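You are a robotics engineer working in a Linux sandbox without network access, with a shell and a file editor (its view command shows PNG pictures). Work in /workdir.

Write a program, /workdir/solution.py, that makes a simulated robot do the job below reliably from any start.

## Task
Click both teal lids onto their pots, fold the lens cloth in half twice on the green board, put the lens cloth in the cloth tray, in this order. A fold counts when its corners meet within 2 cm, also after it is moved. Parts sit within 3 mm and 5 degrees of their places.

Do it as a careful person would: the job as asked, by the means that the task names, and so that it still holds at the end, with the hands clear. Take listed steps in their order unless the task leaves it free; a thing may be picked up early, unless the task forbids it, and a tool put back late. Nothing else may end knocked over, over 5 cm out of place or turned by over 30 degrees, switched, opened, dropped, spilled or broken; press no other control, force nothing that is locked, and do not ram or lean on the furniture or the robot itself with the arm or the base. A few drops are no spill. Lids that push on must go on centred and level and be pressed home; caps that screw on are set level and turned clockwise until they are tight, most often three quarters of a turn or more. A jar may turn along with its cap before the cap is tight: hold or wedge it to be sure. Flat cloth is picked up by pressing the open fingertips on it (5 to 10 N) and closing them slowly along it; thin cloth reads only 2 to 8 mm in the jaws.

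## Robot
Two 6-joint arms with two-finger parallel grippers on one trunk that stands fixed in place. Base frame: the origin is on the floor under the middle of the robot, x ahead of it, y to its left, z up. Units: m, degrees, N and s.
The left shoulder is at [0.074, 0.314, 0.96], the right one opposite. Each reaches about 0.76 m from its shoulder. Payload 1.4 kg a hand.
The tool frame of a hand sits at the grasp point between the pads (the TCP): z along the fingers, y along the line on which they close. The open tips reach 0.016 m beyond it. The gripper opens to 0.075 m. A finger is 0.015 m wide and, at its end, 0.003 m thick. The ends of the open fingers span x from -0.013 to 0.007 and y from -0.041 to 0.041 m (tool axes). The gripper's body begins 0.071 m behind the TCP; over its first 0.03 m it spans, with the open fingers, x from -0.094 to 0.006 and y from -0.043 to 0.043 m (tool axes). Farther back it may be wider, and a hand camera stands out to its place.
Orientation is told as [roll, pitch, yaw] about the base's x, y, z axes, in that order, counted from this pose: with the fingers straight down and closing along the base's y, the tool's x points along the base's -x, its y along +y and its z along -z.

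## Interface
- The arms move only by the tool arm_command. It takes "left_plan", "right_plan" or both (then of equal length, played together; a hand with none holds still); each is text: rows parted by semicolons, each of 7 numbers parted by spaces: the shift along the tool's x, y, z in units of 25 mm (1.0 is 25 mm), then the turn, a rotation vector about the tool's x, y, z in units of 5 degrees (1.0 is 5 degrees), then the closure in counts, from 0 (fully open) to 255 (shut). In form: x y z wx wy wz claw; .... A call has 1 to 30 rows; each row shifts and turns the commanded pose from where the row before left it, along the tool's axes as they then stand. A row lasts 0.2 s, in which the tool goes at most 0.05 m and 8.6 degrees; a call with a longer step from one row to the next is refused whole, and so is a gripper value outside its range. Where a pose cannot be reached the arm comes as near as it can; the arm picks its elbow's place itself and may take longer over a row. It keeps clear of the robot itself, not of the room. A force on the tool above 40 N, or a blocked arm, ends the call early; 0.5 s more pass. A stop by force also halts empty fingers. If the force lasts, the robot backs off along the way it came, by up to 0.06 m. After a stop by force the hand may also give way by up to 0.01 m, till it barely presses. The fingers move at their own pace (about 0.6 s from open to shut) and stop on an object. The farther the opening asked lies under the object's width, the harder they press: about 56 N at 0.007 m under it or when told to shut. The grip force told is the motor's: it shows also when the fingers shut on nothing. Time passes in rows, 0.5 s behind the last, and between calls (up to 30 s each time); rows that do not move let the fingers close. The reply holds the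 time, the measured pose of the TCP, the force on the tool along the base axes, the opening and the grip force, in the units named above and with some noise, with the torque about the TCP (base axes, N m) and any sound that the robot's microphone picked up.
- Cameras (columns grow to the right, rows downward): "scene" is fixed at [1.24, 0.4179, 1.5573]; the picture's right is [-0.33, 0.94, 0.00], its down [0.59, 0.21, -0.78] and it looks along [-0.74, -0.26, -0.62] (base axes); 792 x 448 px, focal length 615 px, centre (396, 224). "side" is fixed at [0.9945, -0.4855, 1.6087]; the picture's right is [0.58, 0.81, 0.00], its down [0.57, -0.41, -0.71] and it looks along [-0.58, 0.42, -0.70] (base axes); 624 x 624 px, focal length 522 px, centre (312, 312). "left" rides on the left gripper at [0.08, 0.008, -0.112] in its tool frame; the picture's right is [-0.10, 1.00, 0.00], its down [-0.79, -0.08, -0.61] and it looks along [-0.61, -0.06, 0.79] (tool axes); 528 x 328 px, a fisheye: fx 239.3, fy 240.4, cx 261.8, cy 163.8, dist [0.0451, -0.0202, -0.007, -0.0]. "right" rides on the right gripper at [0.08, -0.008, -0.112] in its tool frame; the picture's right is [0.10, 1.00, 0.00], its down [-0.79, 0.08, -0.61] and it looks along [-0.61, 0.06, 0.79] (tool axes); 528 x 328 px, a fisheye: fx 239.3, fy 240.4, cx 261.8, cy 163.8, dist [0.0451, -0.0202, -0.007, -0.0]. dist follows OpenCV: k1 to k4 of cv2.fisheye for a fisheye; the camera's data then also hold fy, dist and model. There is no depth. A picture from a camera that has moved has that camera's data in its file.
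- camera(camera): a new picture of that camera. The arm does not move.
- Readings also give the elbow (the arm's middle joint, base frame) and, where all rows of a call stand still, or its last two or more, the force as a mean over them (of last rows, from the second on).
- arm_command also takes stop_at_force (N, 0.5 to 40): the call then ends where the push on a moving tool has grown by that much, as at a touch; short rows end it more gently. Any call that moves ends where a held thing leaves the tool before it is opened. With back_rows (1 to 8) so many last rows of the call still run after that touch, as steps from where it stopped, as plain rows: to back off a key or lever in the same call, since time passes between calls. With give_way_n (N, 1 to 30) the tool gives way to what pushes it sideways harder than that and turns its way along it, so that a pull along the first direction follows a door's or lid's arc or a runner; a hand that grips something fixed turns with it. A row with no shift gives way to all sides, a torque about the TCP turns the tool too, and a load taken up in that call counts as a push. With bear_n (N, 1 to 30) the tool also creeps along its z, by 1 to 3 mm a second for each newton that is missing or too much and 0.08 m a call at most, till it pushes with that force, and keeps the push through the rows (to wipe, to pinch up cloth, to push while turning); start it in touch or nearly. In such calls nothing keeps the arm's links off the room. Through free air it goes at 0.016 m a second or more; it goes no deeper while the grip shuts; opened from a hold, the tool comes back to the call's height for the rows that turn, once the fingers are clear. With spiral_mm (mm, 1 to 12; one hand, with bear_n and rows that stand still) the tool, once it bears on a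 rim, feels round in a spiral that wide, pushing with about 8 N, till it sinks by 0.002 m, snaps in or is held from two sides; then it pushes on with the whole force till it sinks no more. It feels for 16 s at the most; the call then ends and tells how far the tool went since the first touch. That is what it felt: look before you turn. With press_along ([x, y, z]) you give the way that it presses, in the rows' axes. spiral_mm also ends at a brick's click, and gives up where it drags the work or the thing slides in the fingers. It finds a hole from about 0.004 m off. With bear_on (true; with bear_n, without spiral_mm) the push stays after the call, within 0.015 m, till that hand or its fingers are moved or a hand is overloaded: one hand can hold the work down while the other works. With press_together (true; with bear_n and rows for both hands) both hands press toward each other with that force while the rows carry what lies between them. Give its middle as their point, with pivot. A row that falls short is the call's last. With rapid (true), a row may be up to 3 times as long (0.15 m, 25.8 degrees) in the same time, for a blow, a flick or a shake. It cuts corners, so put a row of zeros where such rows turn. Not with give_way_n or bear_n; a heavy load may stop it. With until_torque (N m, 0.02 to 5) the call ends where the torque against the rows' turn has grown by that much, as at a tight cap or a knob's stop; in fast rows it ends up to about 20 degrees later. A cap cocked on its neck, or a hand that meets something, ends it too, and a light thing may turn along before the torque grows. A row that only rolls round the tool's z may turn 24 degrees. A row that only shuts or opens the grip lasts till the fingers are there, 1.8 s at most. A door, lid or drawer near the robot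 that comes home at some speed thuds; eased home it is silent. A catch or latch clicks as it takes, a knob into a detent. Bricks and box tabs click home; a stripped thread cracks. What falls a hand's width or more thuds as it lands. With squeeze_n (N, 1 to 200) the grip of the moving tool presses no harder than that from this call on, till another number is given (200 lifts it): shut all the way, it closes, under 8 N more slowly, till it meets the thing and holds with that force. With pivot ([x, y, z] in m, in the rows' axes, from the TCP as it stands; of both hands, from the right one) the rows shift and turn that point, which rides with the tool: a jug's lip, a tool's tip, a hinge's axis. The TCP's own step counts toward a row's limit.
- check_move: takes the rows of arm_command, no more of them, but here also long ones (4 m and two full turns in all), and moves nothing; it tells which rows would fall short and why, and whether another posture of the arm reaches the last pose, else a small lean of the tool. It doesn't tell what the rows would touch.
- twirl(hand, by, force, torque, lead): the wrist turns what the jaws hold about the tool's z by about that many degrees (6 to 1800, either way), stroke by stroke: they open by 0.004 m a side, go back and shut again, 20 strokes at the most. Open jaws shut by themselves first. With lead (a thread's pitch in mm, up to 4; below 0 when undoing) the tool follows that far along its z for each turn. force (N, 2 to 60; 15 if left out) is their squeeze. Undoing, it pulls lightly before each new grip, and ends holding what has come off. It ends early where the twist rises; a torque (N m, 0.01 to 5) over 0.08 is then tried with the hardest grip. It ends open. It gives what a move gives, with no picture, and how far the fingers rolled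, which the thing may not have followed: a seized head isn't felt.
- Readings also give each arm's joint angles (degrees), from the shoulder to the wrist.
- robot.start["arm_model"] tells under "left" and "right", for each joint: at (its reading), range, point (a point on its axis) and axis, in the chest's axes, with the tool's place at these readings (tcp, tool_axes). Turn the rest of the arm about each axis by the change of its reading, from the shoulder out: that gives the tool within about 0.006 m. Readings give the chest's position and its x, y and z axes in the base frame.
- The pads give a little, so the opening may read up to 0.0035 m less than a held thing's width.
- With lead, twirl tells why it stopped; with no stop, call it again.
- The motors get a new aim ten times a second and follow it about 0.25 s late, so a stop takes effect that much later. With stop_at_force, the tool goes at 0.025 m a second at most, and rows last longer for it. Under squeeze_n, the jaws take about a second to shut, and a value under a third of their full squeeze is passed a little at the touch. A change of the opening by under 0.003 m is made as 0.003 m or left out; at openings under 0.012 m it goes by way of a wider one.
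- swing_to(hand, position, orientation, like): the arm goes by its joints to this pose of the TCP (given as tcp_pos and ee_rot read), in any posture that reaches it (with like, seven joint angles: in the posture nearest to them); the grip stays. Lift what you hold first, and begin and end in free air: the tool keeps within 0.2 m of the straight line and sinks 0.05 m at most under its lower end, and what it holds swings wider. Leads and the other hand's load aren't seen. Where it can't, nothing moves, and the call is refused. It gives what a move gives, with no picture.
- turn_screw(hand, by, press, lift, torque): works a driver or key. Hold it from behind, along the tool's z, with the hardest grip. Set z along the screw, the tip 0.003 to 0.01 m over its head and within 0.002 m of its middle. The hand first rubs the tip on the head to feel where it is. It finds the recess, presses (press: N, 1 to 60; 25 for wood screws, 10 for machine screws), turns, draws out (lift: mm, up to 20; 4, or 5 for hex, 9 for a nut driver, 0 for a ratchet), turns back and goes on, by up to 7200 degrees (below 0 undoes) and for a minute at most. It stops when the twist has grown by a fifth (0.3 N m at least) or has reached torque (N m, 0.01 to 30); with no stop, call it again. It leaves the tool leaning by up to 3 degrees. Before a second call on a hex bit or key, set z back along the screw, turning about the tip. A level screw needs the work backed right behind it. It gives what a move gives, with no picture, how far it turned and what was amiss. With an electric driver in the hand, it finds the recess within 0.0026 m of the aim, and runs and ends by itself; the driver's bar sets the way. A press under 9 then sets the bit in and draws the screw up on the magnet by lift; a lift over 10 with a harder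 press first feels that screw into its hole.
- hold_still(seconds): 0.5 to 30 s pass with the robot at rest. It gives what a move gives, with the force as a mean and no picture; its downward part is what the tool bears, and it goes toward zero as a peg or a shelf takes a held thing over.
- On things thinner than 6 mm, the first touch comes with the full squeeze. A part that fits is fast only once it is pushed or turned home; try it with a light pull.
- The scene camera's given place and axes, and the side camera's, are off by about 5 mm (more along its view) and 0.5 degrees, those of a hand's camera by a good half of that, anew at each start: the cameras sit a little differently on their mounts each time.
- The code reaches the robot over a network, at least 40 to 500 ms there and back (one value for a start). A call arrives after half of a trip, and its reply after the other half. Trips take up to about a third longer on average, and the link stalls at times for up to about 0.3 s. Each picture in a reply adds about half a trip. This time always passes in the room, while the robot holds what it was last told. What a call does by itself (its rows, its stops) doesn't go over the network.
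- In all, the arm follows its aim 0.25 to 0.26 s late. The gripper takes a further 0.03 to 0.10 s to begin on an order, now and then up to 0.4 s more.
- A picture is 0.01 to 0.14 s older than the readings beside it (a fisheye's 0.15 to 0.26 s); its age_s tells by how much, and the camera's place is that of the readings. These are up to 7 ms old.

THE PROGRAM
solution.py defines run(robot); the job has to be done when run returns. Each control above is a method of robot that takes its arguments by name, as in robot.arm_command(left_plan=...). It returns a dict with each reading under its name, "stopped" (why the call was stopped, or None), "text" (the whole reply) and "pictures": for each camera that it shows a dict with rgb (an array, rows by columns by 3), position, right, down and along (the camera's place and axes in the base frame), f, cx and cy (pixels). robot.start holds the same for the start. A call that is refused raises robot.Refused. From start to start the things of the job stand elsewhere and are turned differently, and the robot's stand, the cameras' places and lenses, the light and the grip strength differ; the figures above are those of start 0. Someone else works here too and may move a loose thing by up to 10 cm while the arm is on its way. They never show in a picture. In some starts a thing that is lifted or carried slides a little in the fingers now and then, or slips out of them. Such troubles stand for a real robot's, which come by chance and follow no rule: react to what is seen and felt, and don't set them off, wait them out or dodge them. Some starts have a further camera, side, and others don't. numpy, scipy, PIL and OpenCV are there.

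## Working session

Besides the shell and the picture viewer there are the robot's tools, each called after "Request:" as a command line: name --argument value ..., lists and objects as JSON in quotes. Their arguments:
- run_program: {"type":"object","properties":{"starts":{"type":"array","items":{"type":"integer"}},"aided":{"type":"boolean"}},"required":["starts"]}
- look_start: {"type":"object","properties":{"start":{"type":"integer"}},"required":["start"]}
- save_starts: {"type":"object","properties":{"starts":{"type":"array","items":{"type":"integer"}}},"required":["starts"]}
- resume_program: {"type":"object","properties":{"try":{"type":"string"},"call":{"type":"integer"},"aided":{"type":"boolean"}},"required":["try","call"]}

Start 0 reads:
time: 0.0
left_tcp_pos: [0.2201, 0.5079, 0.9801]
left_ee_rot: [0.9, 0.0, 0.1]
left_force: [-0.9, -0.8, -0.2]
left_moment: [-0.02, -0.04, -0.02]
left_width: 0.0751
left_finger_force: 0.0
left_joint angles: [-45.2, 3.6, 0.0, 100.8, 74.9, 90.7, -45.1]
left_elbow: [0.0861, 0.3261, 1.2232]
right_tcp_pos: [0.2644, -0.0705, 0.9818]
right_ee_rot: [0.1, -0.4, 0.1]
right_force: [0.5, 0.2, 0.0]
right_moment: [0.03, -0.01, 0.0]
right_width: 0.0751
right_finger_force: 0.1
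right_joint angles: [42.8, 14.2, 0.0, 88.2, 77.3, 90.2, 42.7]
right_elbow: [0.1221, -0.242, 1.216]
chest position: [-0.0001, 0.0001, 0.9601]
chest axes: [[1.0, 0.0, 0.0], [0.0, 1.0, 0.0], [0.0, 0.0, 1.0]]
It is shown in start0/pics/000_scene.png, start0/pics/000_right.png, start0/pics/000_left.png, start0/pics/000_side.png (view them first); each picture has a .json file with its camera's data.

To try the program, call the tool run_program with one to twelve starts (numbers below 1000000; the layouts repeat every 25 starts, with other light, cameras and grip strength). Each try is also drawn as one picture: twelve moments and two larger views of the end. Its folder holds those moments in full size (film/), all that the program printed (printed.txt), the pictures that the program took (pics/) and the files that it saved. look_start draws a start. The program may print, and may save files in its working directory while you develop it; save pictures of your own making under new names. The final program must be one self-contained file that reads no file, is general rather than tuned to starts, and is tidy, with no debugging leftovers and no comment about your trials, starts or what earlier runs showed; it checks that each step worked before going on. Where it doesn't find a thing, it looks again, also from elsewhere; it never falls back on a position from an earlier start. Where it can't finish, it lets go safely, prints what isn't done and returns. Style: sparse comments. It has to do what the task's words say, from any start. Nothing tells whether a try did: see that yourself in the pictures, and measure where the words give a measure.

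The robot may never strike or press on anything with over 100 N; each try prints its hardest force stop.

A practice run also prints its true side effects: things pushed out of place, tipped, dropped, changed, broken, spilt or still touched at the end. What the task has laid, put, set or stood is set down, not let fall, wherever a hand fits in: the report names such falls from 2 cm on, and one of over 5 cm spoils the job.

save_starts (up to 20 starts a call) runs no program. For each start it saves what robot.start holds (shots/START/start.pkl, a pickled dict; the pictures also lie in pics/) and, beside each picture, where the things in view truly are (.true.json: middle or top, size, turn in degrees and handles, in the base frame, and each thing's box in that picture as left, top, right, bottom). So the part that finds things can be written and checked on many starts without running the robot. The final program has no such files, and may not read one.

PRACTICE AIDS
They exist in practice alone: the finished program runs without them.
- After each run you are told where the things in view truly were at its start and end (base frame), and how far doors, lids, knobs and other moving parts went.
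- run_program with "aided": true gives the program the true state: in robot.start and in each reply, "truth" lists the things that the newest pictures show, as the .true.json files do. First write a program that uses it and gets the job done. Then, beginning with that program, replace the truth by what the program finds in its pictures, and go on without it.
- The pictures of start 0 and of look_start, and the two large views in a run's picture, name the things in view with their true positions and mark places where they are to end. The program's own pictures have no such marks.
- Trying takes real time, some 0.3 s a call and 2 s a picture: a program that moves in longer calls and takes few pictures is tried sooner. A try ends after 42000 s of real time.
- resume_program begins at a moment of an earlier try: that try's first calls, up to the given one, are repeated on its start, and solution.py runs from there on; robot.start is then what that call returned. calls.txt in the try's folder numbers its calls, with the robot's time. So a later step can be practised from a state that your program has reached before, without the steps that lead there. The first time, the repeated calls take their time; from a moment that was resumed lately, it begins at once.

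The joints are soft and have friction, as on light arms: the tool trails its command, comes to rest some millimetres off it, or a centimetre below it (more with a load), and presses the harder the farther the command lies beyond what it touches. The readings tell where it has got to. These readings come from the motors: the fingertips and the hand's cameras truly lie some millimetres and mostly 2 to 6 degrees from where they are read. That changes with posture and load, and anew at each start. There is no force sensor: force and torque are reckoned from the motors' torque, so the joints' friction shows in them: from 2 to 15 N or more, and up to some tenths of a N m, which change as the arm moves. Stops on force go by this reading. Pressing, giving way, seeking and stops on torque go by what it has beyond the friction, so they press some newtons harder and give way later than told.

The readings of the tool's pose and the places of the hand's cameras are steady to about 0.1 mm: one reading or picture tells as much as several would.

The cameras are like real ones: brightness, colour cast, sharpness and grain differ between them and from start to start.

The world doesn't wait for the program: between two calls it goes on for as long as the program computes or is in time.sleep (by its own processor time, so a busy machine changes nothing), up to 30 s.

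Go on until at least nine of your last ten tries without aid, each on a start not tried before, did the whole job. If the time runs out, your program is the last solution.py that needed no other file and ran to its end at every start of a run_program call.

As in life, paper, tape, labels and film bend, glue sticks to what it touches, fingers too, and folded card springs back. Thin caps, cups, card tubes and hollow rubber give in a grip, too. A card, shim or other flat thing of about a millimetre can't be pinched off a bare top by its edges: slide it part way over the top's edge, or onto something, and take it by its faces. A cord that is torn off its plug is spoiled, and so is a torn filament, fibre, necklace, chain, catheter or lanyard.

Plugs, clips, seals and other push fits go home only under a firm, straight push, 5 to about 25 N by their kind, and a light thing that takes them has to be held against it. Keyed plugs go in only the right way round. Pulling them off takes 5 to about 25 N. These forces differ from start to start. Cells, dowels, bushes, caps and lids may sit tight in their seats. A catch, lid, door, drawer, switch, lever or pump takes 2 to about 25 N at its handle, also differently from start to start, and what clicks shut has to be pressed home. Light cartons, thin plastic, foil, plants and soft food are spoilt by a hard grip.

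```bash
cd /workdir; ls -laR . | head -60; for f in start0/pics/*.json; do echo $f; cat $f; echo; done; nproc; free -g; python3 -c "import cv2, scipy, numpy; print(cv2.__version__, scipy.__version__, numpy.__version__)"; python3 --version
```

```text
.:
total 16
drwxr-xr-x  4 agent agent 4096 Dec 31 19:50 .
drwxr-xr-x 22 root  root  4096 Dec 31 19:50 ..
drwxr-xr-x  2 agent agent 4096 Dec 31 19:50 pics
drwxr-xr-x  3 agent agent 4096 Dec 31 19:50 start0

./pics:
total 8
drwxr-xr-x 2 agent agent 4096 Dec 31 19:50 .
drwxr-xr-x 4 agent agent 4096 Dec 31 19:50 ..

./start0:
total 12
drwxr-xr-x 3 agent agent 4096 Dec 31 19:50 .
drwxr-xr-x 4 agent agent 4096 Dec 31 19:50 ..
drwxr-xr-x 2 agent agent 4096 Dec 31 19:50 pics

./start0/pics:
total 1736
drwxr-xr-x 2 agent agent   4096 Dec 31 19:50 .
drwxr-xr-x 3 agent agent   4096 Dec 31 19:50 ..
-rw-r--r-- 1 agent agent    271 Jan  1  1970 000_left.json
-rw-r--r-- 1 agent agent 215152 Jan  1  1970 000_left.png
-rw-r--r-- 1 agent agent    272 Jan  1  1970 000_right.json
-rw-r--r-- 1 agent agent 254956 Jan  1  1970 000_right.png
-rw-r--r-- 1 agent agent    196 Jan  1  1970 000_scene.json
-rw-r--r-- 1 agent agent 613791 Jan  1  1970 000_scene.png
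-rw-r--r-- 1 agent agent    196 Jan  1  1970 000_side.json
-rw-r--r-- 1 agent agent 661299 Jan  1  1970 000_side.png
start0/pics/000_left.json
{"position": [0.1392, 0.5134, 1.0913], "right": [0.095, 0.9953, 0.0149], "down": [0.7877, -0.0844, 0.6103], "along": [0.6088, -0.0463, -0.792], "f": 239.3, "cx": 261.8, "cy": 163.8, "fy": 240.4, "dist": [0.0451, -0.0202, -0.007, -0.0], "model": "fisheye", "age_s": 0.196}
start0/pics/000_right.json
{"position": [0.1846, -0.0785, 1.0925], "right": [-0.101, 0.9949, 0.0003], "down": [0.7825, 0.0792, 0.6176], "along": [0.6144, 0.0627, -0.7866], "f": 239.3, "cx": 261.8, "cy": 163.8, "fy": 240.4, "dist": [0.0451, -0.0202, -0.007, -0.0], "model": "fisheye", "age_s": 0.236}
start0/pics/000_scene.json
{"position": [1.24, 0.4179, 1.5573], "right": [-0.3326, 0.9431, 0.0], "down": [0.5891, 0.2078, -0.7809], "along": [-0.7364, -0.2597, -0.6247], "f": 615.4, "cx": 396.0, "cy": 224.0, "age_s": 0.041}
start0/pics/000_side.json
{"position": [0.9945, -0.4855, 1.6087], "right": [0.585, 0.811, 0.0], "down": [0.5696, -0.4109, -0.7118], "along": [-0.5773, 0.4165, -0.7023], "f": 522.0, "cx": 312.0, "cy": 312.0, "age_s": 0.056}
2
               total        used        free      shared  buff/cache   available
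Mem:               3           0           3           0           0           3
Swap:              0           0           0
4.12.0 1.16.1 2.3.5
Python 3.13.15
```

View /workdir/start0/pics/000_scene.png

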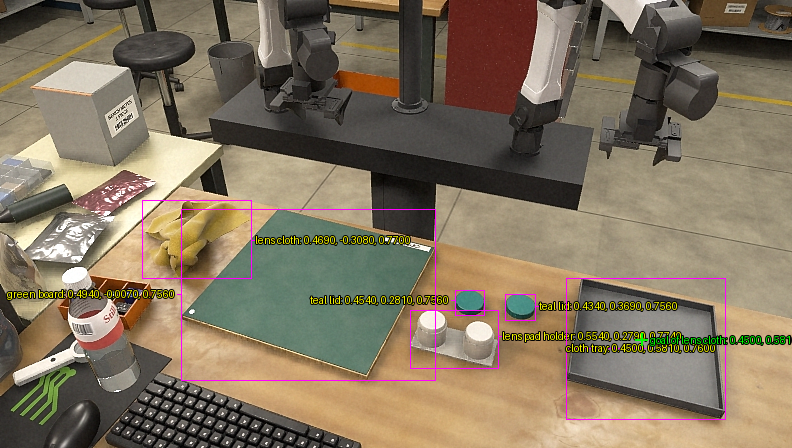

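View /workdir/start0/pics/000_side.png

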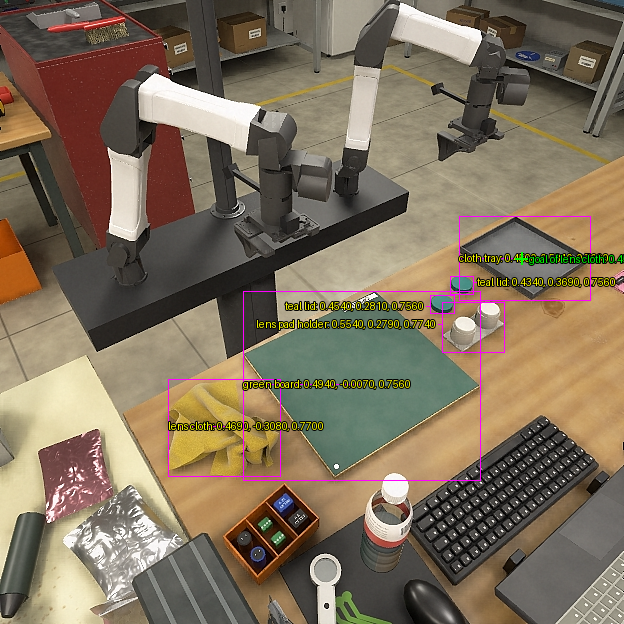

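View /workdir/start0/pics/000_left.png

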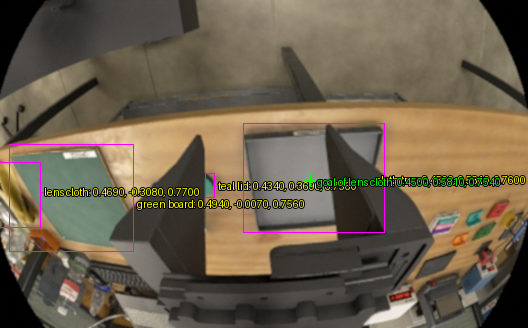

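View /workdir/start0/pics/000_right.png

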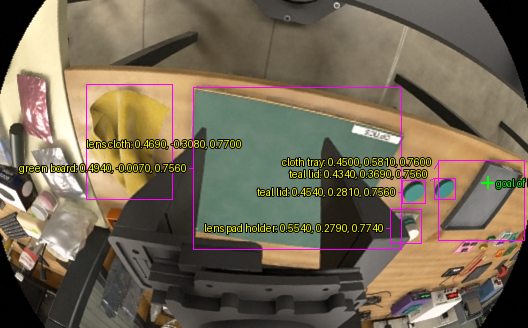

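Request:
save_starts --starts '[0,1,2,3,4,5,6,7,8,9,10,11,12,13,14,15,16,17,18,19]'

```text
shots/0: start.pkl, pics/000_scene.true.json, pics/000_right.true.json, pics/000_left.true.json, pics/000_side.true.json
shots/1: start.pkl, pics/000_scene.true.json, pics/000_right.true.json, pics/000_left.true.json, pics/000_side.true.json
shots/2: start.pkl, pics/000_scene.true.json, pics/000_right.true.json, pics/000_left.true.json, pics/000_side.true.json
shots/3: start.pkl, pics/000_scene.true.json, pics/000_right.true.json, pics/000_left.true.json, pics/000_side.true.json
shots/4: start.pkl, pics/000_scene.true.json, pics/000_right.true.json, pics/000_left.true.json, pics/000_side.true.json
shots/5: start.pkl, pics/000_scene.true.json, pics/000_right.true.json, pics/000_left.true.json, pics/000_side.true.json
shots/6: start.pkl, pics/000_scene.true.json, pics/000_right.true.json, pics/000_left.true.json, pics/000_side.true.json
shots/7: start.pkl, pics/000_scene.true.json, pics/000_right.true.json, pics/000_left.true.json, pics/000_side.true.json
shots/8: start.pkl, pics/000_scene.true.json, pics/000_right.true.json, pics/000_left.true.json, pics/000_side.true.json
shots/9: start.pkl, pics/000_scene.true.json, pics/000_right.true.json, pics/000_left.true.json, pics/000_side.true.json
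shots/10: start.pkl, pics/000_scene.true.json, pics/000_right.true.json, pics/000_left.true.json, pics/000_side.true.json
shots/11: start.pkl, pics/000_scene.true.json, pics/000_right.true.json, pics/000_left.true.json, pics/000_side.true.json
shots/12: start.pkl, pics/000_scene.true.json, pics/000_right.true.json, pics/000_left.true.json, pics/000_side.true.json
shots/13: start.pkl, pics/000_scene.true.json, pics/000_right.true.json, pics/000_left.true.json, pics/000_side.true.json
shots/14: start.pkl, pics/000_scene.true.json, pics/000_right.true.json, pics/000_left.true.json, pics/000_side.true.json
shots/15: start.pkl, pics/000_scene.true.json, pics/000_right.true.json, pics/000_left.true.json, pics/000_side.true.json
shots/16: start.pkl, pics/000_scene.true.json, pics/000_right.true.json, pics/000_left.true.json, pics/000_side.true.json
shots/17: start.pkl, pics/000_scene.true.json, pics/000_right.true.json, pics/000_left.true.json, pics/000_side.true.json
shots/18: start.pkl, pics/000_scene.true.json, pics/000_right.true.json, pics/000_left.true.json, pics/000_side.true.json
shots/19: start.pkl, pics/000_scene.true.json, pics/000_right.true.json, pics/000_left.true.json, pics/000_side.true.json
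```

Request:
save_starts --starts '[20,21,22,23,24,25,26,27,28,29,30,31,32,33,34,35,36,37,38,39]'

```text
shots/20: start.pkl, pics/000_scene.true.json, pics/000_right.true.json, pics/000_left.true.json, pics/000_side.true.json
shots/21: start.pkl, pics/000_scene.true.json, pics/000_right.true.json, pics/000_left.true.json, pics/000_side.true.json
shots/22: start.pkl, pics/000_scene.true.json, pics/000_right.true.json, pics/000_left.true.json, pics/000_side.true.json
shots/23: start.pkl, pics/000_scene.true.json, pics/000_right.true.json, pics/000_left.true.json, pics/000_side.true.json
shots/24: start.pkl, pics/000_scene.true.json, pics/000_right.true.json, pics/000_left.true.json, pics/000_side.true.json
shots/25: start.pkl, pics/000_scene.true.json, pics/000_right.true.json, pics/000_left.true.json, pics/000_side.true.json
shots/26: start.pkl, pics/000_scene.true.json, pics/000_right.true.json, pics/000_left.true.json, pics/000_side.true.json
shots/27: start.pkl, pics/000_scene.true.json, pics/000_right.true.json, pics/000_left.true.json, pics/000_side.true.json
shots/28: start.pkl, pics/000_scene.true.json, pics/000_right.true.json, pics/000_left.true.json, pics/000_side.true.json
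shots/29: start.pkl, pics/000_scene.true.json, pics/000_right.true.json, pics/000_left.true.json, pics/000_side.true.json
shots/30: start.pkl, pics/000_scene.true.json, pics/000_right.true.json, pics/000_left.true.json, pics/000_side.true.json
shots/31: start.pkl, pics/000_scene.true.json, pics/000_right.true.json, pics/000_left.true.json, pics/000_side.true.json
shots/32: start.pkl, pics/000_scene.true.json, pics/000_right.true.json, pics/000_left.true.json, pics/000_side.true.json
shots/33: start.pkl, pics/000_scene.true.json, pics/000_right.true.json, pics/000_left.true.json, pics/000_side.true.json
shots/34: start.pkl, pics/000_scene.true.json, pics/000_right.true.json, pics/000_left.true.json, pics/000_side.true.json
shots/35: start.pkl, pics/000_scene.true.json, pics/000_right.true.json, pics/000_left.true.json, pics/000_side.true.json
shots/36: start.pkl, pics/000_scene.true.json, pics/000_right.true.json, pics/000_left.true.json, pics/000_side.true.json
shots/37: start.pkl, pics/000_scene.true.json, pics/000_right.true.json, pics/000_left.true.json, pics/000_side.true.json
shots/38: start.pkl, pics/000_scene.true.json, pics/000_right.true.json, pics/000_left.true.json, pics/000_side.true.json
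shots/39: start.pkl, pics/000_scene.true.json, pics/000_right.true.json, pics/000_left.true.json, pics/000_side.true.json
```

```bash
cd /workdir; ls -la shots/0 shots/0/pics; cat shots/0/pics/000_scene.true.json; python3 -c "
import pickle
d=pickle.load(open('shots/0/start.pkl','rb'))
for k,v in d.items():
    if k=='pictures':
        for c,p in v.items(): print(c,{a:(b if a!='rgb' else b.shape) for a,b in p.items()})
    else: print(k,repr(v))
"
```

```text
shots/0:
total 3216
drwxr-xr-x  3 agent agent    4096 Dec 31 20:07 .
drwxr-xr-x 42 agent agent    4096 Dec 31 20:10 ..
drwxr-xr-x  2 agent agent    4096 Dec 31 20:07 pics
-rw-r--r--  1 agent agent 3276850 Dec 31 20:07 start.pkl

shots/0/pics:
total 1760
drwxr-xr-x 2 agent agent   4096 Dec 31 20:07 .
drwxr-xr-x 3 agent agent   4096 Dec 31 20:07 ..
-rw-r--r-- 1 agent agent    271 Jan  1  1970 000_left.json
-rw-r--r-- 1 agent agent 216823 Jan  1  1970 000_left.png
-rw-r--r-- 1 agent agent   1335 Jan  1  1970 000_left.true.json
-rw-r--r-- 1 agent agent    272 Jan  1  1970 000_right.json
-rw-r--r-- 1 agent agent 254398 Jan  1  1970 000_right.png
-rw-r--r-- 1 agent agent   1394 Jan  1  1970 000_right.true.json
-rw-r--r-- 1 agent agent    196 Jan  1  1970 000_scene.json
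-rw-r--r-- 1 agent agent 626223 Jan  1  1970 000_scene.png
-rw-r--r-- 1 agent agent   1397 Jan  1  1970 000_scene.true.json
-rw-r--r-- 1 agent agent    196 Jan  1  1970 000_side.json
-rw-r--r-- 1 agent agent 659002 Jan  1  1970 000_side.png
-rw-r--r-- 1 agent agent   1397 Jan  1  1970 000_side.true.json
{"time_s": 0.0, "things": [{"name": "lens pad holder", "centre": [0.554, 0.279, 0.774], "size": [0.14, 0.06, 0.048], "yaw": -89.0, "tilt": 0, "foot_top_z": [0.75, 0.798], "box": [410, 310, 498, 368]}, {"name": "teal lid", "centre": [0.434, 0.369, 0.756], "size": [0.052, 0.052, 0.013], "yaw": -79.0, "tilt": 0, "foot_top_z": [0.75, 0.763], "box": [505, 294, 535, 320]}, {"name": "teal lid", "centre": [0.454, 0.281, 0.756], "size": [0.052, 0.052, 0.013], "yaw": -73.0, "tilt": 0, "foot_top_z": [0.75, 0.763], "box": [455, 290, 484, 315]}, {"name": "lens cloth", "centre": [0.469, -0.308, 0.77], "corners": [[0.566, -0.263, 0.751], [0.36, -0.224, 0.751], [0.339, -0.34, 0.751], [0.468, -0.423, 0.751]], "top_z": 0.808, "own_corners": [[0.567, -0.278, 0.751], [0.519, -0.367, 0.751], [0.489, -0.356, 0.781], [0.36, -0.224, 0.751]], "lies_open": 0.3, "box": [142, 200, 251, 278]}, {"name": "green board", "top": [0.494, -0.007, 0.762], "size": [0.36, 0.34], "yaw": -92.0}, {"name": "cloth tray", "top": [0.45, 0.581, 0.754], "size": [0.222, 0.222], "yaw": -89.0}, {"name": "green board", "centre": [0.494, -0.007, 0.756], "size": [0.36, 0.34, 0.012], "yaw": -92.0, "tilt": 0, "foot_top_z": [0.75, 0.762], "box": [181, 209, 435, 380]}, {"name": "cloth tray", "centre": [0.45, 0.581, 0.76], "size": [0.23, 0.23, 0.02], "yaw": -89.0, "tilt": 0, "foot_top_z": [0.75, 0.77], "box": [566, 278, 725, 419]}]}stopped None
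text 'time: 0.0\nleft_tcp_pos: [0.2201, 0.5079, 0.9801]\nleft_ee_rot: [0.9, 0.0, 0.1]\nleft_force: [-0.9, -0.8, -0.2]\nleft_moment: [-0.02, -0.04, -0.02]\nleft_width: 0.0751\nleft_finger_force: 0.0\nleft_joint angles: [-45.2, 3.6, 0.0, 100.8, 74.9, 90.7, -45.1]\nleft_elbow: [0.0861, 0.3261, 1.2232]\nright_tcp_pos: [0.2644, -0.0705, 0.9818]\nright_ee_rot: [0.1, -0.4, 0.1]\nright_force: [0.5, 0.2, 0.0]\nright_moment: [0.03, -0.01, 0.0]\nright_width: 0.0751\nright_finger_force: 0.1\nright_joint angles: [42.8, 14.2, 0.0, 88.2, 77.3, 90.2, 42.7]\nright_elbow: [0.1221, -0.242, 1.216]\nchest position: [-0.0001, 0.0001, 0.9601]\nchest axes: [[1.0, 0.0, 0.0], [0.0, 1.0, 0.0], [0.0, 0.0, 1.0]]'
time 0.0
left_tcp_pos [0.2201, 0.5079, 0.9801]
left_ee_rot [0.9, 0.0, 0.1]
left_force [-0.9, -0.8, -0.2]
left_moment [-0.02, -0.04, -0.02]
left_width 0.0751
left_finger_force 0.0
left_joint angles [-45.2, 3.6, 0.0, 100.8, 74.9, 90.7, -45.1]
left_elbow [0.0861, 0.3261, 1.2232]
right_tcp_pos [0.2644, -0.0705, 0.9818]
right_ee_rot [0.1, -0.4, 0.1]
right_force [0.5, 0.2, 0.0]
right_moment [0.03, -0.01, 0.0]
right_width 0.0751
right_finger_force 0.1
right_joint angles [42.8, 14.2, 0.0, 88.2, 77.3, 90.2, 42.7]
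right_elbow [0.1221, -0.242, 1.216]
chest position [-0.0001, 0.0001, 0.9601]
chest axes [[1.0, 0.0, 0.0], [0.0, 1.0, 0.0], [0.0, 0.0, 1.0]]
scene {'position': array([1.24  , 0.4179, 1.5573]), 'right': array([-0.3326,  0.9431,  0.    ]), 'down': array([ 0.5891,  0.2078, -0.7809]), 'along': array([-0.7364, -0.2597, -0.6247]), 'f': 615.4, 'cx': 396.0, 'cy': 224.0, 'age_s': 0.041, 'rgb': (448, 792, 3)}
right {'position': array([ 0.1846, -0.0785,  1.0925]), 'right': array([-1.010e-01,  9.949e-01,  3.000e-04]), 'down': array([0.7825, 0.0792, 0.6176]), 'along': array([ 0.6144,  0.0627, -0.7866]), 'f': 239.3, 'cx': 261.8, 'cy': 163.8, 'fy': 240.4, 'dist': array([ 0.0451, -0.0202, -0.007 , -0.    ]), 'model': 'fisheye', 'age_s': 0.236, 'rgb': (328, 528, 3)}
left {'position': array([0.1392, 0.5134, 1.0913]), 'right': array([0.095 , 0.9953, 0.0149]), 'down': array([ 0.7877, -0.0844,  0.6103]), 'along': array([ 0.6088, -0.0463, -0.792 ]), 'f': 239.3, 'cx': 261.8, 'cy': 163.8, 'fy': 240.4, 'dist': array([ 0.0451, -0.0202, -0.007 , -0.    ]), 'model': 'fisheye', 'age_s': 0.196, 'rgb': (328, 528, 3)}
side {'position': array([ 0.9945, -0.4855,  1.6087]), 'right': array([0.585, 0.811, 0.   ]), 'down': array([ 0.5696, -0.4109, -0.7118]), 'along': array([-0.5773,  0.4165, -0.7023]), 'f': 522.0, 'cx': 312.0, 'cy': 312.0, 'age_s': 0.056, 'rgb': (624, 624, 3)}
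arm_model {'left': {'at': [-45.21, 3.63, 0.01, 100.84, 74.91, 90.66, -45.13], 'range': [[-148.0, 173.0], [-88.0, 118.0], [0.0, 0.0], [2.0, 175.0], [-88.0, 88.0], [2.0, 178.0], [-118.0, 118.0]], 'point': [[0.06, 0.3, -0.0409], [0.0741, 0.3142, 0.0], [0.0741, 0.3142, 0.0], [0.0859, 0.326, 0.2635], [0.2636, 0.505, 0.2604], [0.292, 0.5336, 0.1868], [0.2641, 0.5062, 0.1511]], 'axis': [[0.0, 0.0, -1.0], [-0.7096, 0.7046, 0.0], [0.0, 0.0, 0.0], [-0.7096, 0.7046, 0.0], [-0.7096, 0.7046, 0.0], [0.7045, 0.7096, 0.0108], [0.0006, -0.0158, 0.9999]], 'slides': [False, False, False, False, False, False, False], 'tcp': [0.22, 0.5082, 0.0201], 'tool_axes': [[-1.0, -0.0014, 0.0006], [-0.0014, 0.9999, 0.0158], [-0.0006, 0.0158, -0.9999]]}, 'right': {'at': [42.85, 14.17, 0.0, 88.17, 77.29, 90.2, 42.7], 'range': [[-148.0, 173.0], [-88.0, 118.0], [0.0, 0.0], [2.0, 175.0], [-88.0, 88.0], [2.0, 178.0], [-118.0, 118.0]], 'point': [[0.06, -0.3, -0.0409], [0.0746, -0.2864, 0.0], [0.0746, -0.2864, 0.0], [0.122, -0.2424, 0.256], [0.3069, -0.0709, 0.2622], [0.3363, -0.0438, 0.1885], [0.3075, -0.0706, 0.1529]], 'axis': [[0.0, 0.0, 1.0], [-0.68, 0.7332, 0.0], [0.0, 0.0, 0.0], [-0.68, 0.7332, 0.0], [-0.68, 0.7332, 0.0], [-0.7332, -0.68, -0.0064], [0.007, 0.0018, -1.0]], 'slides': [False, False, False, False, False, False, False], 'tcp': [0.2645, -0.0705, 0.0216], 'tool_axes': [[-1.0, -0.0025, -0.007], [-0.0025, 1.0, 0.0018], [0.007, 0.0018, -1.0]]}}
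```

```bash
cd /workdir; mkdir -p dev; cat > dev/truths.py <<'E'
import json,pickle,glob,numpy as np
for s in range(40):
    d=pickle.load(open(f'shots/{s}/start.pkl','rb'))
    t=json.load(open(f'shots/{s}/pics/000_scene.true.json'))['things']
    print('---',s,list(d['pictures']), d['left_tcp_pos'], d['right_tcp_pos'], np.round(d['pictures']['scene']['position'],2), d['chest position'])
    for x in t:
        if 'top' in x: continue
        if x['name']=='lens cloth':
            print('   cloth',x['centre'],x['top_z'],x['lies_open'],x['own_corners'])
        else: print('  ',x['name'],x['centre'],x['size'],x['yaw'],x['foot_top_z'])
E
python3 dev/truths.py | head -180
```

```text
--- 0 ['scene', 'right', 'left', 'side'] [0.2201, 0.5079, 0.9801] [0.2644, -0.0705, 0.9818] [1.24 0.42 1.56] [-0.0001, 0.0001, 0.9601]
   lens pad holder [0.554, 0.279, 0.774] [0.14, 0.06, 0.048] -89.0 [0.75, 0.798]
   teal lid [0.434, 0.369, 0.756] [0.052, 0.052, 0.013] -79.0 [0.75, 0.763]
   teal lid [0.454, 0.281, 0.756] [0.052, 0.052, 0.013] -73.0 [0.75, 0.763]
   cloth [0.469, -0.308, 0.77] 0.808 0.3 [[0.567, -0.278, 0.751], [0.519, -0.367, 0.751], [0.489, -0.356, 0.781], [0.36, -0.224, 0.751]]
   green board [0.494, -0.007, 0.756] [0.36, 0.34, 0.012] -92.0 [0.75, 0.762]
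   cloth tray [0.45, 0.581, 0.76] [0.23, 0.23, 0.02] -89.0 [0.75, 0.77]
--- 1 ['scene', 'right', 'left', 'side'] [0.2575, 0.4719, 0.9816] [0.3074, -0.132, 0.9822] [1.17 0.56 1.42] [-0.0001, 0.0001, 0.9599]
   lens pad holder [0.57, 0.207, 0.774] [0.14, 0.06, 0.048] -174.0 [0.75, 0.798]
   teal lid [0.435, 0.271, 0.756] [0.052, 0.052, 0.013] -92.0 [0.75, 0.763]
   teal lid [0.438, 0.196, 0.756] [0.052, 0.052, 0.013] -101.0 [0.75, 0.763]
   cloth [0.444, -0.437, 0.768] 0.809 0.29 [[0.548, -0.41, 0.761], [0.513, -0.496, 0.751], [0.434, -0.479, 0.784], [0.344, -0.369, 0.751]]
   green board [0.519, -0.055, 0.756] [0.36, 0.34, 0.012] -92.0 [0.75, 0.762]
   cloth tray [0.485, 0.452, 0.76] [0.23, 0.23, 0.02] -93.0 [0.75, 0.77]
--- 2 ['scene', 'right', 'left', 'side'] [0.2183, 0.508, 0.9824] [0.2686, -0.0526, 0.9821] [0.87 0.71 1.73] [0.0, -0.0, 0.9601]
   lens pad holder [0.572, 0.31, 0.774] [0.14, 0.06, 0.048] 7.0 [0.75, 0.798]
   teal lid [0.448, 0.355, 0.756] [0.052, 0.052, 0.013] -97.0 [0.75, 0.763]
   teal lid [0.429, 0.282, 0.756] [0.052, 0.052, 0.013] -96.0 [0.75, 0.763]
   cloth [0.476, -0.309, 0.769] 0.812 0.29 [[0.568, -0.243, 0.757], [0.55, -0.348, 0.751], [0.53, -0.355, 0.769], [0.346, -0.274, 0.753]]
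   cloth tray [0.47, 0.565, 0.76] [0.23, 0.23, 0.02] -73.0 [0.75, 0.77]
   green board [0.541, 0.052, 0.756] [0.36, 0.34, 0.012] -89.0 [0.75, 0.762]
--- 3 ['scene', 'right', 'left', 'side'] [0.2571, 0.4715, 0.9804] [0.2623, -0.0781, 0.9815] [1.15 0.07 1.64] [0.0, 0.0002, 0.9599]
   lens pad holder [0.497, 0.203, 0.774] [0.14, 0.06, 0.048] -100.0 [0.75, 0.798]
   teal lid [0.386, 0.254, 0.756] [0.052, 0.052, 0.013] -82.0 [0.75, 0.763]
   teal lid [0.368, 0.176, 0.756] [0.052, 0.052, 0.013] -77.0 [0.75, 0.763]
   cloth [0.407, -0.404, 0.773] 0.822 0.25 [[0.504, -0.349, 0.755], [0.487, -0.452, 0.751], [0.443, -0.432, 0.76], [0.308, -0.344, 0.751]]
   cloth tray [0.391, 0.478, 0.76] [0.23, 0.23, 0.02] -93.0 [0.75, 0.77]
   green board [0.461, -0.084, 0.756] [0.36, 0.34, 0.012] -91.0 [0.75, 0.762]
   memory chip [0.604, 0.594, 0.757] [0.036, 0.016, 0.008] -90.0 [0.753, 0.76]
   microchip [0.604, 0.646, 0.757] [0.036, 0.016, 0.008] -90.0 [0.753, 0.76]
--- 4 ['scene', 'right', 'left', 'side'] [0.2565, 0.4697, 0.9805] [0.2553, -0.0938, 1.0047] [ 0.89 -0.47  1.69] [-0.0001, -0.0, 0.96]
   lens pad holder [0.509, 0.213, 0.774] [0.14, 0.06, 0.048] 112.0 [0.75, 0.798]
   teal lid [0.382, 0.276, 0.756] [0.052, 0.052, 0.013] -100.0 [0.75, 0.763]
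   teal lid [0.393, 0.153, 0.756] [0.052, 0.052, 0.013] -74.0 [0.75, 0.763]
   cloth [0.418, -0.41, 0.772] 0.813 0.3 [[0.516, -0.393, 0.751], [0.463, -0.47, 0.752], [0.437, -0.455, 0.792], [0.312, -0.302, 0.751]]
   cloth tray [0.385, 0.45, 0.76] [0.23, 0.23, 0.02] -92.0 [0.75, 0.77]
   green board [0.468, -0.102, 0.756] [0.36, 0.34, 0.012] -84.0 [0.75, 0.762]
   memory chip [0.604, 0.594, 0.757] [0.036, 0.016, 0.008] -90.0 [0.753, 0.76]
   microchip [0.604, 0.646, 0.757] [0.036, 0.016, 0.008] -90.0 [0.753, 0.76]
--- 5 ['scene', 'right', 'left', 'side'] [0.2562, 0.4714, 0.9808] [0.3055, -0.136, 0.9812] [ 1.28 -0.17  1.44] [-0.0001, 0.0001, 0.96]
   lens pad holder [0.48, 0.22, 0.774] [0.14, 0.06, 0.048] -97.0 [0.75, 0.798]
   teal lid [0.392, 0.256, 0.756] [0.052, 0.052, 0.013] -82.0 [0.75, 0.763]
   teal lid [0.376, 0.174, 0.756] [0.052, 0.052, 0.013] -92.0 [0.75, 0.763]
   cloth [0.427, -0.42, 0.769] 0.805 0.26 [[0.541, -0.418, 0.751], [0.458, -0.487, 0.752], [0.46, -0.465, 0.792], [0.368, -0.289, 0.751]]
   green board [0.454, -0.082, 0.756] [0.36, 0.34, 0.012] -85.0 [0.75, 0.762]
   cloth tray [0.419, 0.457, 0.76] [0.23, 0.23, 0.02] -72.0 [0.75, 0.77]
   memory chip [0.604, 0.594, 0.757] [0.036, 0.016, 0.008] -90.0 [0.753, 0.76]
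   relay [0.599, -0.396, 0.765] [0.029, 0.021, 0.025] -82.0 [0.753, 0.778]
   microchip [0.604, 0.646, 0.757] [0.036, 0.016, 0.008] -90.0 [0.753, 0.76]
--- 6 ['scene', 'right', 'left', 'side'] [0.2742, 0.4438, 0.9811] [0.3384, -0.2034, 0.9824] [ 1.25 -0.19  1.5 ] [-0.0001, 0.0001, 0.9598]
   lens pad holder [0.564, 0.164, 0.774] [0.14, 0.06, 0.048] -130.0 [0.75, 0.798]
   teal lid [0.439, 0.204, 0.756] [0.052, 0.052, 0.013] -101.0 [0.75, 0.763]
   teal lid [0.42, 0.111, 0.756] [0.052, 0.052, 0.013] -92.0 [0.75, 0.763]
   cloth [0.485, -0.4, 0.779] 0.826 0.22 [[0.571, -0.355, 0.751], [0.537, -0.451, 0.751], [0.508, -0.426, 0.8], [0.421, -0.329, 0.751]]
   green board [0.501, -0.119, 0.756] [0.36, 0.34, 0.012] -89.0 [0.75, 0.762]
   cloth tray [0.449, 0.39, 0.76] [0.23, 0.23, 0.02] -85.0 [0.75, 0.77]
   relay [0.649, -0.446, 0.765] [0.029, 0.021, 0.025] -82.0 [0.753, 0.778]
--- 7 ['scene', 'right', 'left', 'side'] [0.2725, 0.4482, 1.0248] [0.3344, -0.2085, 0.9813] [1.12 0.51 1.56] [0.0, -0.0001, 0.9599]
   lens pad holder [0.591, 0.16, 0.774] [0.14, 0.06, 0.048] -89.0 [0.75, 0.798]
   teal lid [0.484, 0.226, 0.756] [0.052, 0.052, 0.013] -87.0 [0.75, 0.763]
   teal lid [0.505, 0.114, 0.756] [0.052, 0.052, 0.013] -105.0 [0.75, 0.763]
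   cloth [0.495, -0.408, 0.77] 0.812 0.31 [[0.592, -0.36, 0.753], [0.571, -0.466, 0.751], [0.52, -0.526, 0.751], [0.403, -0.349, 0.751]]
   green board [0.566, -0.145, 0.756] [0.36, 0.34, 0.012] -93.0 [0.75, 0.762]
   cloth tray [0.532, 0.411, 0.76] [0.23, 0.23, 0.02] -98.0 [0.75, 0.77]
--- 8 ['scene', 'right', 'left', 'side'] [0.2584, 0.4643, 1.0244] [0.2566, -0.0904, 1.0065] [1.41 0.75 1.58] [-0.0, 0.0002, 0.9598]
   lens pad holder [0.548, 0.194, 0.774] [0.14, 0.06, 0.048] -89.0 [0.75, 0.798]
   teal lid [0.439, 0.269, 0.756] [0.052, 0.052, 0.013] -108.0 [0.75, 0.763]
   teal lid [0.451, 0.156, 0.756] [0.052, 0.052, 0.013] -110.0 [0.75, 0.763]
   cloth [0.478, -0.4, 0.774] 0.819 0.27 [[0.576, -0.399, 0.757], [0.509, -0.465, 0.751], [0.507, -0.44, 0.76], [0.416, -0.283, 0.751]]
   cloth tray [0.478, 0.444, 0.76] [0.23, 0.23, 0.02] -87.0 [0.75, 0.77]
   green board [0.514, -0.088, 0.756] [0.36, 0.34, 0.012] -92.0 [0.75, 0.762]
--- 9 ['scene', 'right', 'left', 'side'] [0.2723, 0.4505, 0.9805] [0.293, -0.1603, 0.9818] [1.26 0.11 1.52] [-0.0001, 0.0, 0.96]
   lens pad holder [0.547, 0.153, 0.774] [0.14, 0.06, 0.048] -90.0 [0.75, 0.798]
   teal lid [0.418, 0.221, 0.756] [0.052, 0.052, 0.013] -73.0 [0.75, 0.763]
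   teal lid [0.462, 0.141, 0.756] [0.052, 0.052, 0.013] -77.0 [0.75, 0.763]
   cloth [0.473, -0.387, 0.771] 0.814 0.27 [[0.576, -0.346, 0.756], [0.539, -0.44, 0.752], [0.475, -0.41, 0.798], [0.385, -0.319, 0.751]]
   cloth tray [0.479, 0.432, 0.76] [0.23, 0.23, 0.02] -90.0 [0.75, 0.77]
   green board [0.524, -0.128, 0.756] [0.36, 0.34, 0.012] -91.0 [0.75, 0.762]
--- 10 ['scene', 'right', 'left', 'side'] [0.2163, 0.5097, 1.0097] [0.2712, -0.0258, 0.9817] [ 0.97 -0.41  1.69] [-0.0001, -0.0001, 0.96]
   lens pad holder [0.533, 0.321, 0.774] [0.14, 0.06, 0.048] -93.0 [0.75, 0.798]
   teal lid [0.433, 0.363, 0.756] [0.052, 0.052, 0.013] -96.0 [0.75, 0.763]
   teal lid [0.431, 0.28, 0.756] [0.052, 0.052, 0.013] -88.0 [0.75, 0.763]
   cloth [0.483, -0.276, 0.771] 0.814 0.24 [[0.595, -0.248, 0.755], [0.543, -0.323, 0.751], [0.503, -0.309, 0.784], [0.399, -0.207, 0.751]]
   green board [0.5, 0.039, 0.756] [0.36, 0.34, 0.012] -93.0 [0.75, 0.762]
   cloth tray [0.473, 0.544, 0.76] [0.23, 0.23, 0.02] -93.0 [0.75, 0.77]
--- 11 ['scene', 'right', 'left', 'side'] [0.2865, 0.4321, 0.9809] [0.2899, -0.1674, 1.0292] [1.23 0.26 2.01] [0.0001, 0.0002, 0.9599]
   lens pad holder [0.573, 0.148, 0.774] [0.14, 0.06, 0.048] 27.0 [0.75, 0.798]
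   teal lid [0.443, 0.152, 0.756] [0.052, 0.052, 0.013] -73.0 [0.75, 0.763]
   teal lid [0.45, 0.078, 0.756] [0.052, 0.052, 0.013] -90.0 [0.75, 0.763]
   cloth [0.47, -0.491, 0.769] 0.826 0.27 [[0.58, -0.481, 0.757], [0.509, -0.554, 0.751], [0.493, -0.543, 0.776], [0.395, -0.391, 0.751]]
   cloth tray [0.48, 0.358, 0.76] [0.23, 0.23, 0.02] -96.0 [0.75, 0.77]
   green board [0.504, -0.162, 0.756] [0.36, 0.34, 0.012] -93.0 [0.75, 0.762]
   memory chip [0.654, 0.494, 0.757] [0.036, 0.016, 0.008] -90.0 [0.753, 0.76]
   microchip [0.654, 0.546, 0.757] [0.036, 0.016, 0.008] -90.0 [0.753, 0.76]
--- 12 ['scene', 'right', 'left', 'side'] [0.2578, 0.4743, 0.9808] [0.2983, -0.1478, 0.9812] [0.92 0.49 1.72] [-0.0, 0.0001, 0.96]
   lens pad holder [0.552, 0.231, 0.774] [0.14, 0.06, 0.048] -78.0 [0.75, 0.798]
   teal lid [0.455, 0.271, 0.756] [0.052, 0.052, 0.013] -86.0 [0.75, 0.763]
   teal lid [0.425, 0.176, 0.756] [0.052, 0.052, 0.013] -93.0 [0.75, 0.763]
   cloth [0.48, -0.369, 0.771] 0.814 0.27 [[0.58, -0.324, 0.772], [0.554, -0.421, 0.751], [0.51, -0.39, 0.765], [0.357, -0.313, 0.753]]
   cloth tray [0.45, 0.444, 0.76] [0.23, 0.23, 0.02] -92.0 [0.75, 0.77]
   green board [0.511, -0.067, 0.756] [0.36, 0.34, 0.012] -97.0 [0.75, 0.762]
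--- 13 ['scene', 'right', 'left', 'side'] [0.2732, 0.4451, 0.9812] [0.3363, -0.2063, 0.9826] [1.14 0.46 1.5 ] [-0.0001, -0.0, 0.9599]
   lens pad holder [0.567, 0.143, 0.774] [0.14, 0.06, 0.048] -164.0 [0.75, 0.798]
   teal lid [0.437, 0.227, 0.756] [0.052, 0.052, 0.013] -71.0 [0.75, 0.763]
   teal lid [0.419, 0.128, 0.756] [0.052, 0.052, 0.013] -97.0 [0.75, 0.763]
   cloth [0.481, -0.441, 0.768] 0.814 0.27 [[0.567, -0.403, 0.752], [0.531, -0.49, 0.751], [0.526, -0.483, 0.77], [0.37, -0.373, 0.751]]
   green board [0.518, -0.159, 0.756] [0.36, 0.34, 0.012] -94.0 [0.75, 0.762]
   cloth tray [0.495, 0.399, 0.76] [0.23, 0.23, 0.02] -86.0 [0.75, 0.77]
   relay [0.649, -0.446, 0.765] [0.029, 0.021, 0.025] -82.0 [0.753, 0.778]
--- 14 ['scene', 'right', 'left', 'side'] [0.2504, 0.4769, 0.9804] [0.2622, -0.0771, 0.9816] [ 1.24 -0.25  1.5 ] [0.0001, -0.0002, 0.9599]
   lens pad holder [0.504, 0.243, 0.774] [0.14, 0.06, 0.048] -92.0 [0.75, 0.798]
   teal lid [0.428, 0.288, 0.756] [0.052, 0.052, 0.013] -83.0 [0.75, 0.763]
   teal lid [0.39, 0.185, 0.756] [0.052, 0.052, 0.013] -72.0 [0.75, 0.763]
   cloth [0.413, -0.36, 0.775] 0.822 0.27 [[0.491, -0.296, 0.751], [0.473, -0.401, 0.751], [0.45, -0.374, 0.796], [0.296, -0.306, 0.751]]
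   cloth tray [0.445, 0.468, 0.76] [0.23, 0.23, 0.02] -93.0 [0.75, 0.77]
   green board [0.469, -0.078, 0.756] [0.36, 0.34, 0.012] -86.0 [0.75, 0.762]
   memory chip [0.604, 0.594, 0.757] [0.036, 0.016, 0.008] -90.0 [0.753, 0.76]
--- 15 ['scene', 'right', 'left', 'side'] [0.2704, 0.4489, 0.9805] [0.3043, -0.1355, 0.9824] [0.88 0.55 1.7 ] [-0.0002, -0.0002, 0.96]
   lens pad holder [0.625, 0.175, 0.774] [0.14, 0.06, 0.048] -124.0 [0.75, 0.798]
   teal lid [0.493, 0.21, 0.756] [0.052, 0.052, 0.013] -78.0 [0.75, 0.763]
   teal lid [0.496, 0.124, 0.756] [0.052, 0.052, 0.013] -116.0 [0.75, 0.763]
   cloth [0.484, -0.417, 0.768] 0.805 0.31 [[0.585, -0.372, 0.754], [0.545, -0.48, 0.751], [0.49, -0.46, 0.78], [0.359, -0.347, 0.751]]
   cloth tray [0.52, 0.414, 0.76] [0.23, 0.23, 0.02] -92.0 [0.75, 0.77]
   green board [0.561, -0.125, 0.756] [0.36, 0.34, 0.012] -90.0 [0.75, 0.762]
--- 16 ['scene', 'right', 'left', 'side'] [0.2726, 0.4481, 1.0262] [0.3081, -0.1291, 1.0048] [1.   0.03 1.77] [-0.0002, -0.0002, 0.9601]
   lens pad holder [0.506, 0.173, 0.774] [0.14, 0.06, 0.048] 57.0 [0.75, 0.798]
   teal lid [0.371, 0.213, 0.756] [0.052, 0.052, 0.013] -93.0 [0.75, 0.763]
   teal lid [0.397, 0.137, 0.756] [0.052, 0.052, 0.013] -98.0 [0.75, 0.763]
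   cloth [0.422, -0.41, 0.771] 0.816 0.28 [[0.513, -0.365, 0.751], [0.475, -0.455, 0.752], [0.446, -0.436, 0.781], [0.31, -0.323, 0.751]]
   green board [0.469, -0.115, 0.756] [0.36, 0.34, 0.012] -89.0 [0.75, 0.762]
   cloth tray [0.413, 0.415, 0.76] [0.23, 0.23, 0.02] -79.0 [0.75, 0.77]
   memory chip [0.604, 0.544, 0.757] [0.036, 0.016, 0.008] -90.0 [0.753, 0.76]
--- 17 ['scene', 'right', 'left', 'side'] [0.283, 0.4332, 0.9811] [0.3221, -0.2289, 1.0061] [ 1.02 -0.66  1.57] [-0.0001, -0.0001, 0.96]
   lens pad holder [0.617, 0.142, 0.774] [0.14, 0.06, 0.048] 6.0 [0.75, 0.798]
   teal lid [0.499, 0.18, 0.756] [0.052, 0.052, 0.013] -89.0 [0.75, 0.763]
   teal lid [0.469, 0.089, 0.756] [0.052, 0.052, 0.013] -84.0 [0.75, 0.763]
   cloth [0.556, -0.477, 0.769] 0.806 0.3 [[0.655, -0.427, 0.755], [0.643, -0.528, 0.751], [0.567, -0.592, 0.78], [0.479, -0.406, 0.751]]
   cloth tray [0.539, 0.358, 0.76] [0.23, 0.23, 0.02] -86.0 [0.75, 0.77]
   green board [0.567, -0.198, 0.756] [0.36, 0.34, 0.012] -96.0 [0.75, 0.762]
--- 18 ['scene', 'right', 'left', 'side'] [0.2364, 0.495, 0.981] [0.2639, -0.0708, 0.9814] [0.97 0.71 1.55] [-0.0002, -0.0001, 0.96]
   lens pad holder [0.531, 0.255, 0.774] [0.14, 0.06, 0.048] -88.0 [0.75, 0.798]
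   teal lid [0.419, 0.338, 0.756] [0.052, 0.052, 0.013] -89.0 [0.75, 0.763]
   teal lid [0.438, 0.245, 0.756] [0.052, 0.052, 0.013] -96.0 [0.75, 0.763]
   cloth [0.494, -0.306, 0.77] 0.817 0.26 [[0.599, -0.253, 0.761], [0.561, -0.355, 0.753], [0.506, -0.339, 0.78], [0.42, -0.227, 0.751]]
   green board [0.501, -0.021, 0.756] [0.36, 0.34, 0.012] -93.0 [0.75, 0.762]
   cloth tray [0.491, 0.513, 0.76] [0.23, 0.23, 0.02] -87.0 [0.75, 0.77]
--- 19 ['scene', 'right', 'left', 'side'] [0.2725, 0.4467, 1.0074] [0.3077, -0.1279, 0.9813] [ 1.6  -0.02  1.62] [-0.0001, 0.0001, 0.9602]
   lens pad holder [0.496, 0.174, 0.774] [0.14, 0.06, 0.048] -95.0 [0.75, 0.798]
   teal lid [0.415, 0.212, 0.756] [0.052, 0.052, 0.013] -89.0 [0.75, 0.763]
   teal lid [0.392, 0.139, 0.756] [0.052, 0.052, 0.013] -104.0 [0.75, 0.763]
   cloth [0.41, -0.452, 0.769] 0.814 0.29 [[0.499, -0.392, 0.759], [0.487, -0.495, 0.751], [0.446, -0.485, 0.782], [0.296, -0.39, 0.751]]
   green board [0.461, -0.132, 0.756] [0.36, 0.34, 0.012] -94.0 [0.75, 0.762]
   cloth tray [0.413, 0.402, 0.76] [0.23, 0.23, 0.02] -80.0 [0.75, 0.77]
   memory chip [0.604, 0.544, 0.757] [0.036, 0.016, 0.008] -90.0 [0.753, 0.76]
   microchip [0.604, 0.596, 0.757] [0.036, 0.016, 0.008] -90.0 [0.753, 0.76]
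   chip tray [0.62, 0.57, 0.753] [0.11, 0.07, 0.007] -90.0 [0.75, 0.757]
--- 20 ['scene', 'right', 'left', 'side'] [0.2534, 0.472, 0.9797] [0.2558, -0.0944, 1.0278] [ 0.99 -0.63  1.52] [-0.0, -0.0, 0.9601]
   lens pad holder [0.555, 0.238, 0.774] [0.14, 0.06, 0.048] -90.0 [0.75, 0.798]
   teal lid [0.425, 0.248, 0.756] [0.052, 0.052, 0.013] -89.0 [0.75, 0.763]
   teal lid [0.451, 0.178, 0.756] [0.052, 0.052, 0.013] -94.0 [0.75, 0.763]
   cloth [0.459, -0.35, 0.768] 0.805 0.27 [[0.558, -0.321, 0.76], [0.531, -0.405, 0.751], [0.473, -0.389, 0.785], [0.388, -0.283, 0.751]]
   cloth tray [0.465, 0.473, 0.76] [0.23, 0.23, 0.02] -84.0 [0.75, 0.77]
   green board [0.52, -0.065, 0.756] [0.36, 0.34, 0.012] -95.0 [0.75, 0.762]
--- 21 ['scene', 'right', 'left', 'side'] [0.2875, 0.4269, 0.9821] [0.3137, -0.2465, 1.0295] [ 1.31 -0.31  1.44] [-0.0001, 0.0, 0.96]
   lens pad holder [0.592, 0.104, 0.774] [0.14, 0.06, 0.048] -84.0 [0.75, 0.798]
   teal lid [0.48, 0.151, 0.756] [0.052, 0.052, 0.013] -83.0 [0.75, 0.763]
   teal lid [0.494, 0.071, 0.756] [0.052, 0.052, 0.013] -98.0 [0.75, 0.763]
   cloth [0.509, -0.508, 0.771] 0.812 0.29 [[0.616, -0.493, 0.759], [0.571, -0.564, 0.751], [0.506, -0.561, 0.781], [0.426, -0.425, 0.751]]
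   cloth tray [0.546, 0.337, 0.76] [0.23, 0.23, 0.02] -92.0 [0.75, 0.77]
   green board [0.546, -0.179, 0.756] [0.36, 0.34, 0.012] -93.0 [0.75, 0.762]
--- 22 ['scene', 'right', 'left', 'side'] [0.2702, 0.4493, 0.9811] [0.292, -0.1625, 0.9826] [ 0.95 -0.46  1.69] [0.0001, 0.0001, 0.96]
   lens pad holder [0.568, 0.178, 0.774] [0.14, 0.06, 0.048] 111.0 [0.75, 0.798]
   teal lid [0.454, 0.222, 0.756] [0.052, 0.052, 0.013] -84.0 [0.75, 0.763]
   teal lid [0.419, 0.134, 0.756] [0.052, 0.052, 0.013] -104.0 [0.75, 0.763]
   cloth [0.471, -0.47, 0.767] 0.81 0.27 [[0.572, -0.431, 0.763], [0.558, -0.523, 0.751], [0.478, -0.501, 0.797], [0.393, -0.409, 0.751]]
   green board [0.494, -0.142, 0.756] [0.36, 0.34, 0.012] -89.0 [0.75, 0.762]
   cloth tray [0.468, 0.408, 0.76] [0.23, 0.23, 0.02] -86.0 [0.75, 0.77]
--- 23 ['scene', 'right', 'left', 'side'] [0.2751, 0.4446, 0.981] [0.2893, -0.1691, 1.025] [1.09 0.5  1.42] [-0.0, 0.0, 0.96]
   lens pad holder [0.493, 0.167, 0.774] [0.14, 0.06, 0.048] -91.0 [0.75, 0.798]
   teal lid [0.407, 0.211, 0.756] [0.052, 0.052, 0.013] -84.0 [0.75, 0.763]Exception ignored on flushing sys.stdout:
BrokenPipeError: [Errno 32] Broken pipe
```

```bash
cd /workdir; cat > dev/sheet.py <<'E'
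import sys,cv2,numpy as np
def sheet(files,out,cols,scale=1.0):
    ims=[cv2.imread(f) for f in files]
    ims=[cv2.resize(i,None,fx=scale,fy=scale,interpolation=cv2.INTER_AREA if scale<1 else cv2.INTER_CUBIC) for i in ims]
    h=max(i.shape[0] for i in ims); w=max(i.shape[1] for i in ims)
    rows=(len(ims)+cols-1)//cols
    S=np.zeros((rows*h,cols*w,3),np.uint8)
    for k,(i,f) in enumerate(zip(ims,files)):
        i=i.copy(); cv2.putText(i,f[-28:],(3,12),0,0.4,(0,255,255),1)
        S[k//cols*h:k//cols*h+i.shape[0],k%cols*w:k%cols*w+i.shape[1]]=i
    cv2.imwrite(out,S)
if __name__=='__main__':
    sheet(sys.argv[4:],sys.argv[1],int(sys.argv[2]),float(sys.argv[3]))
E
python3 dev/sheet.py dev/s1.png 3 0.8 $(for i in 1 2 3 4 5 6 7 8 9 10 11 12; do echo shots/$i/pics/000_scene.png; done)
python3 dev/sheet.py dev/s2.png 3 0.8 $(for i in 13 14 15 16 17 18 19 20 21 22 23 24; do echo shots/$i/pics/000_scene.png; done)
```

```text
(no output)
```

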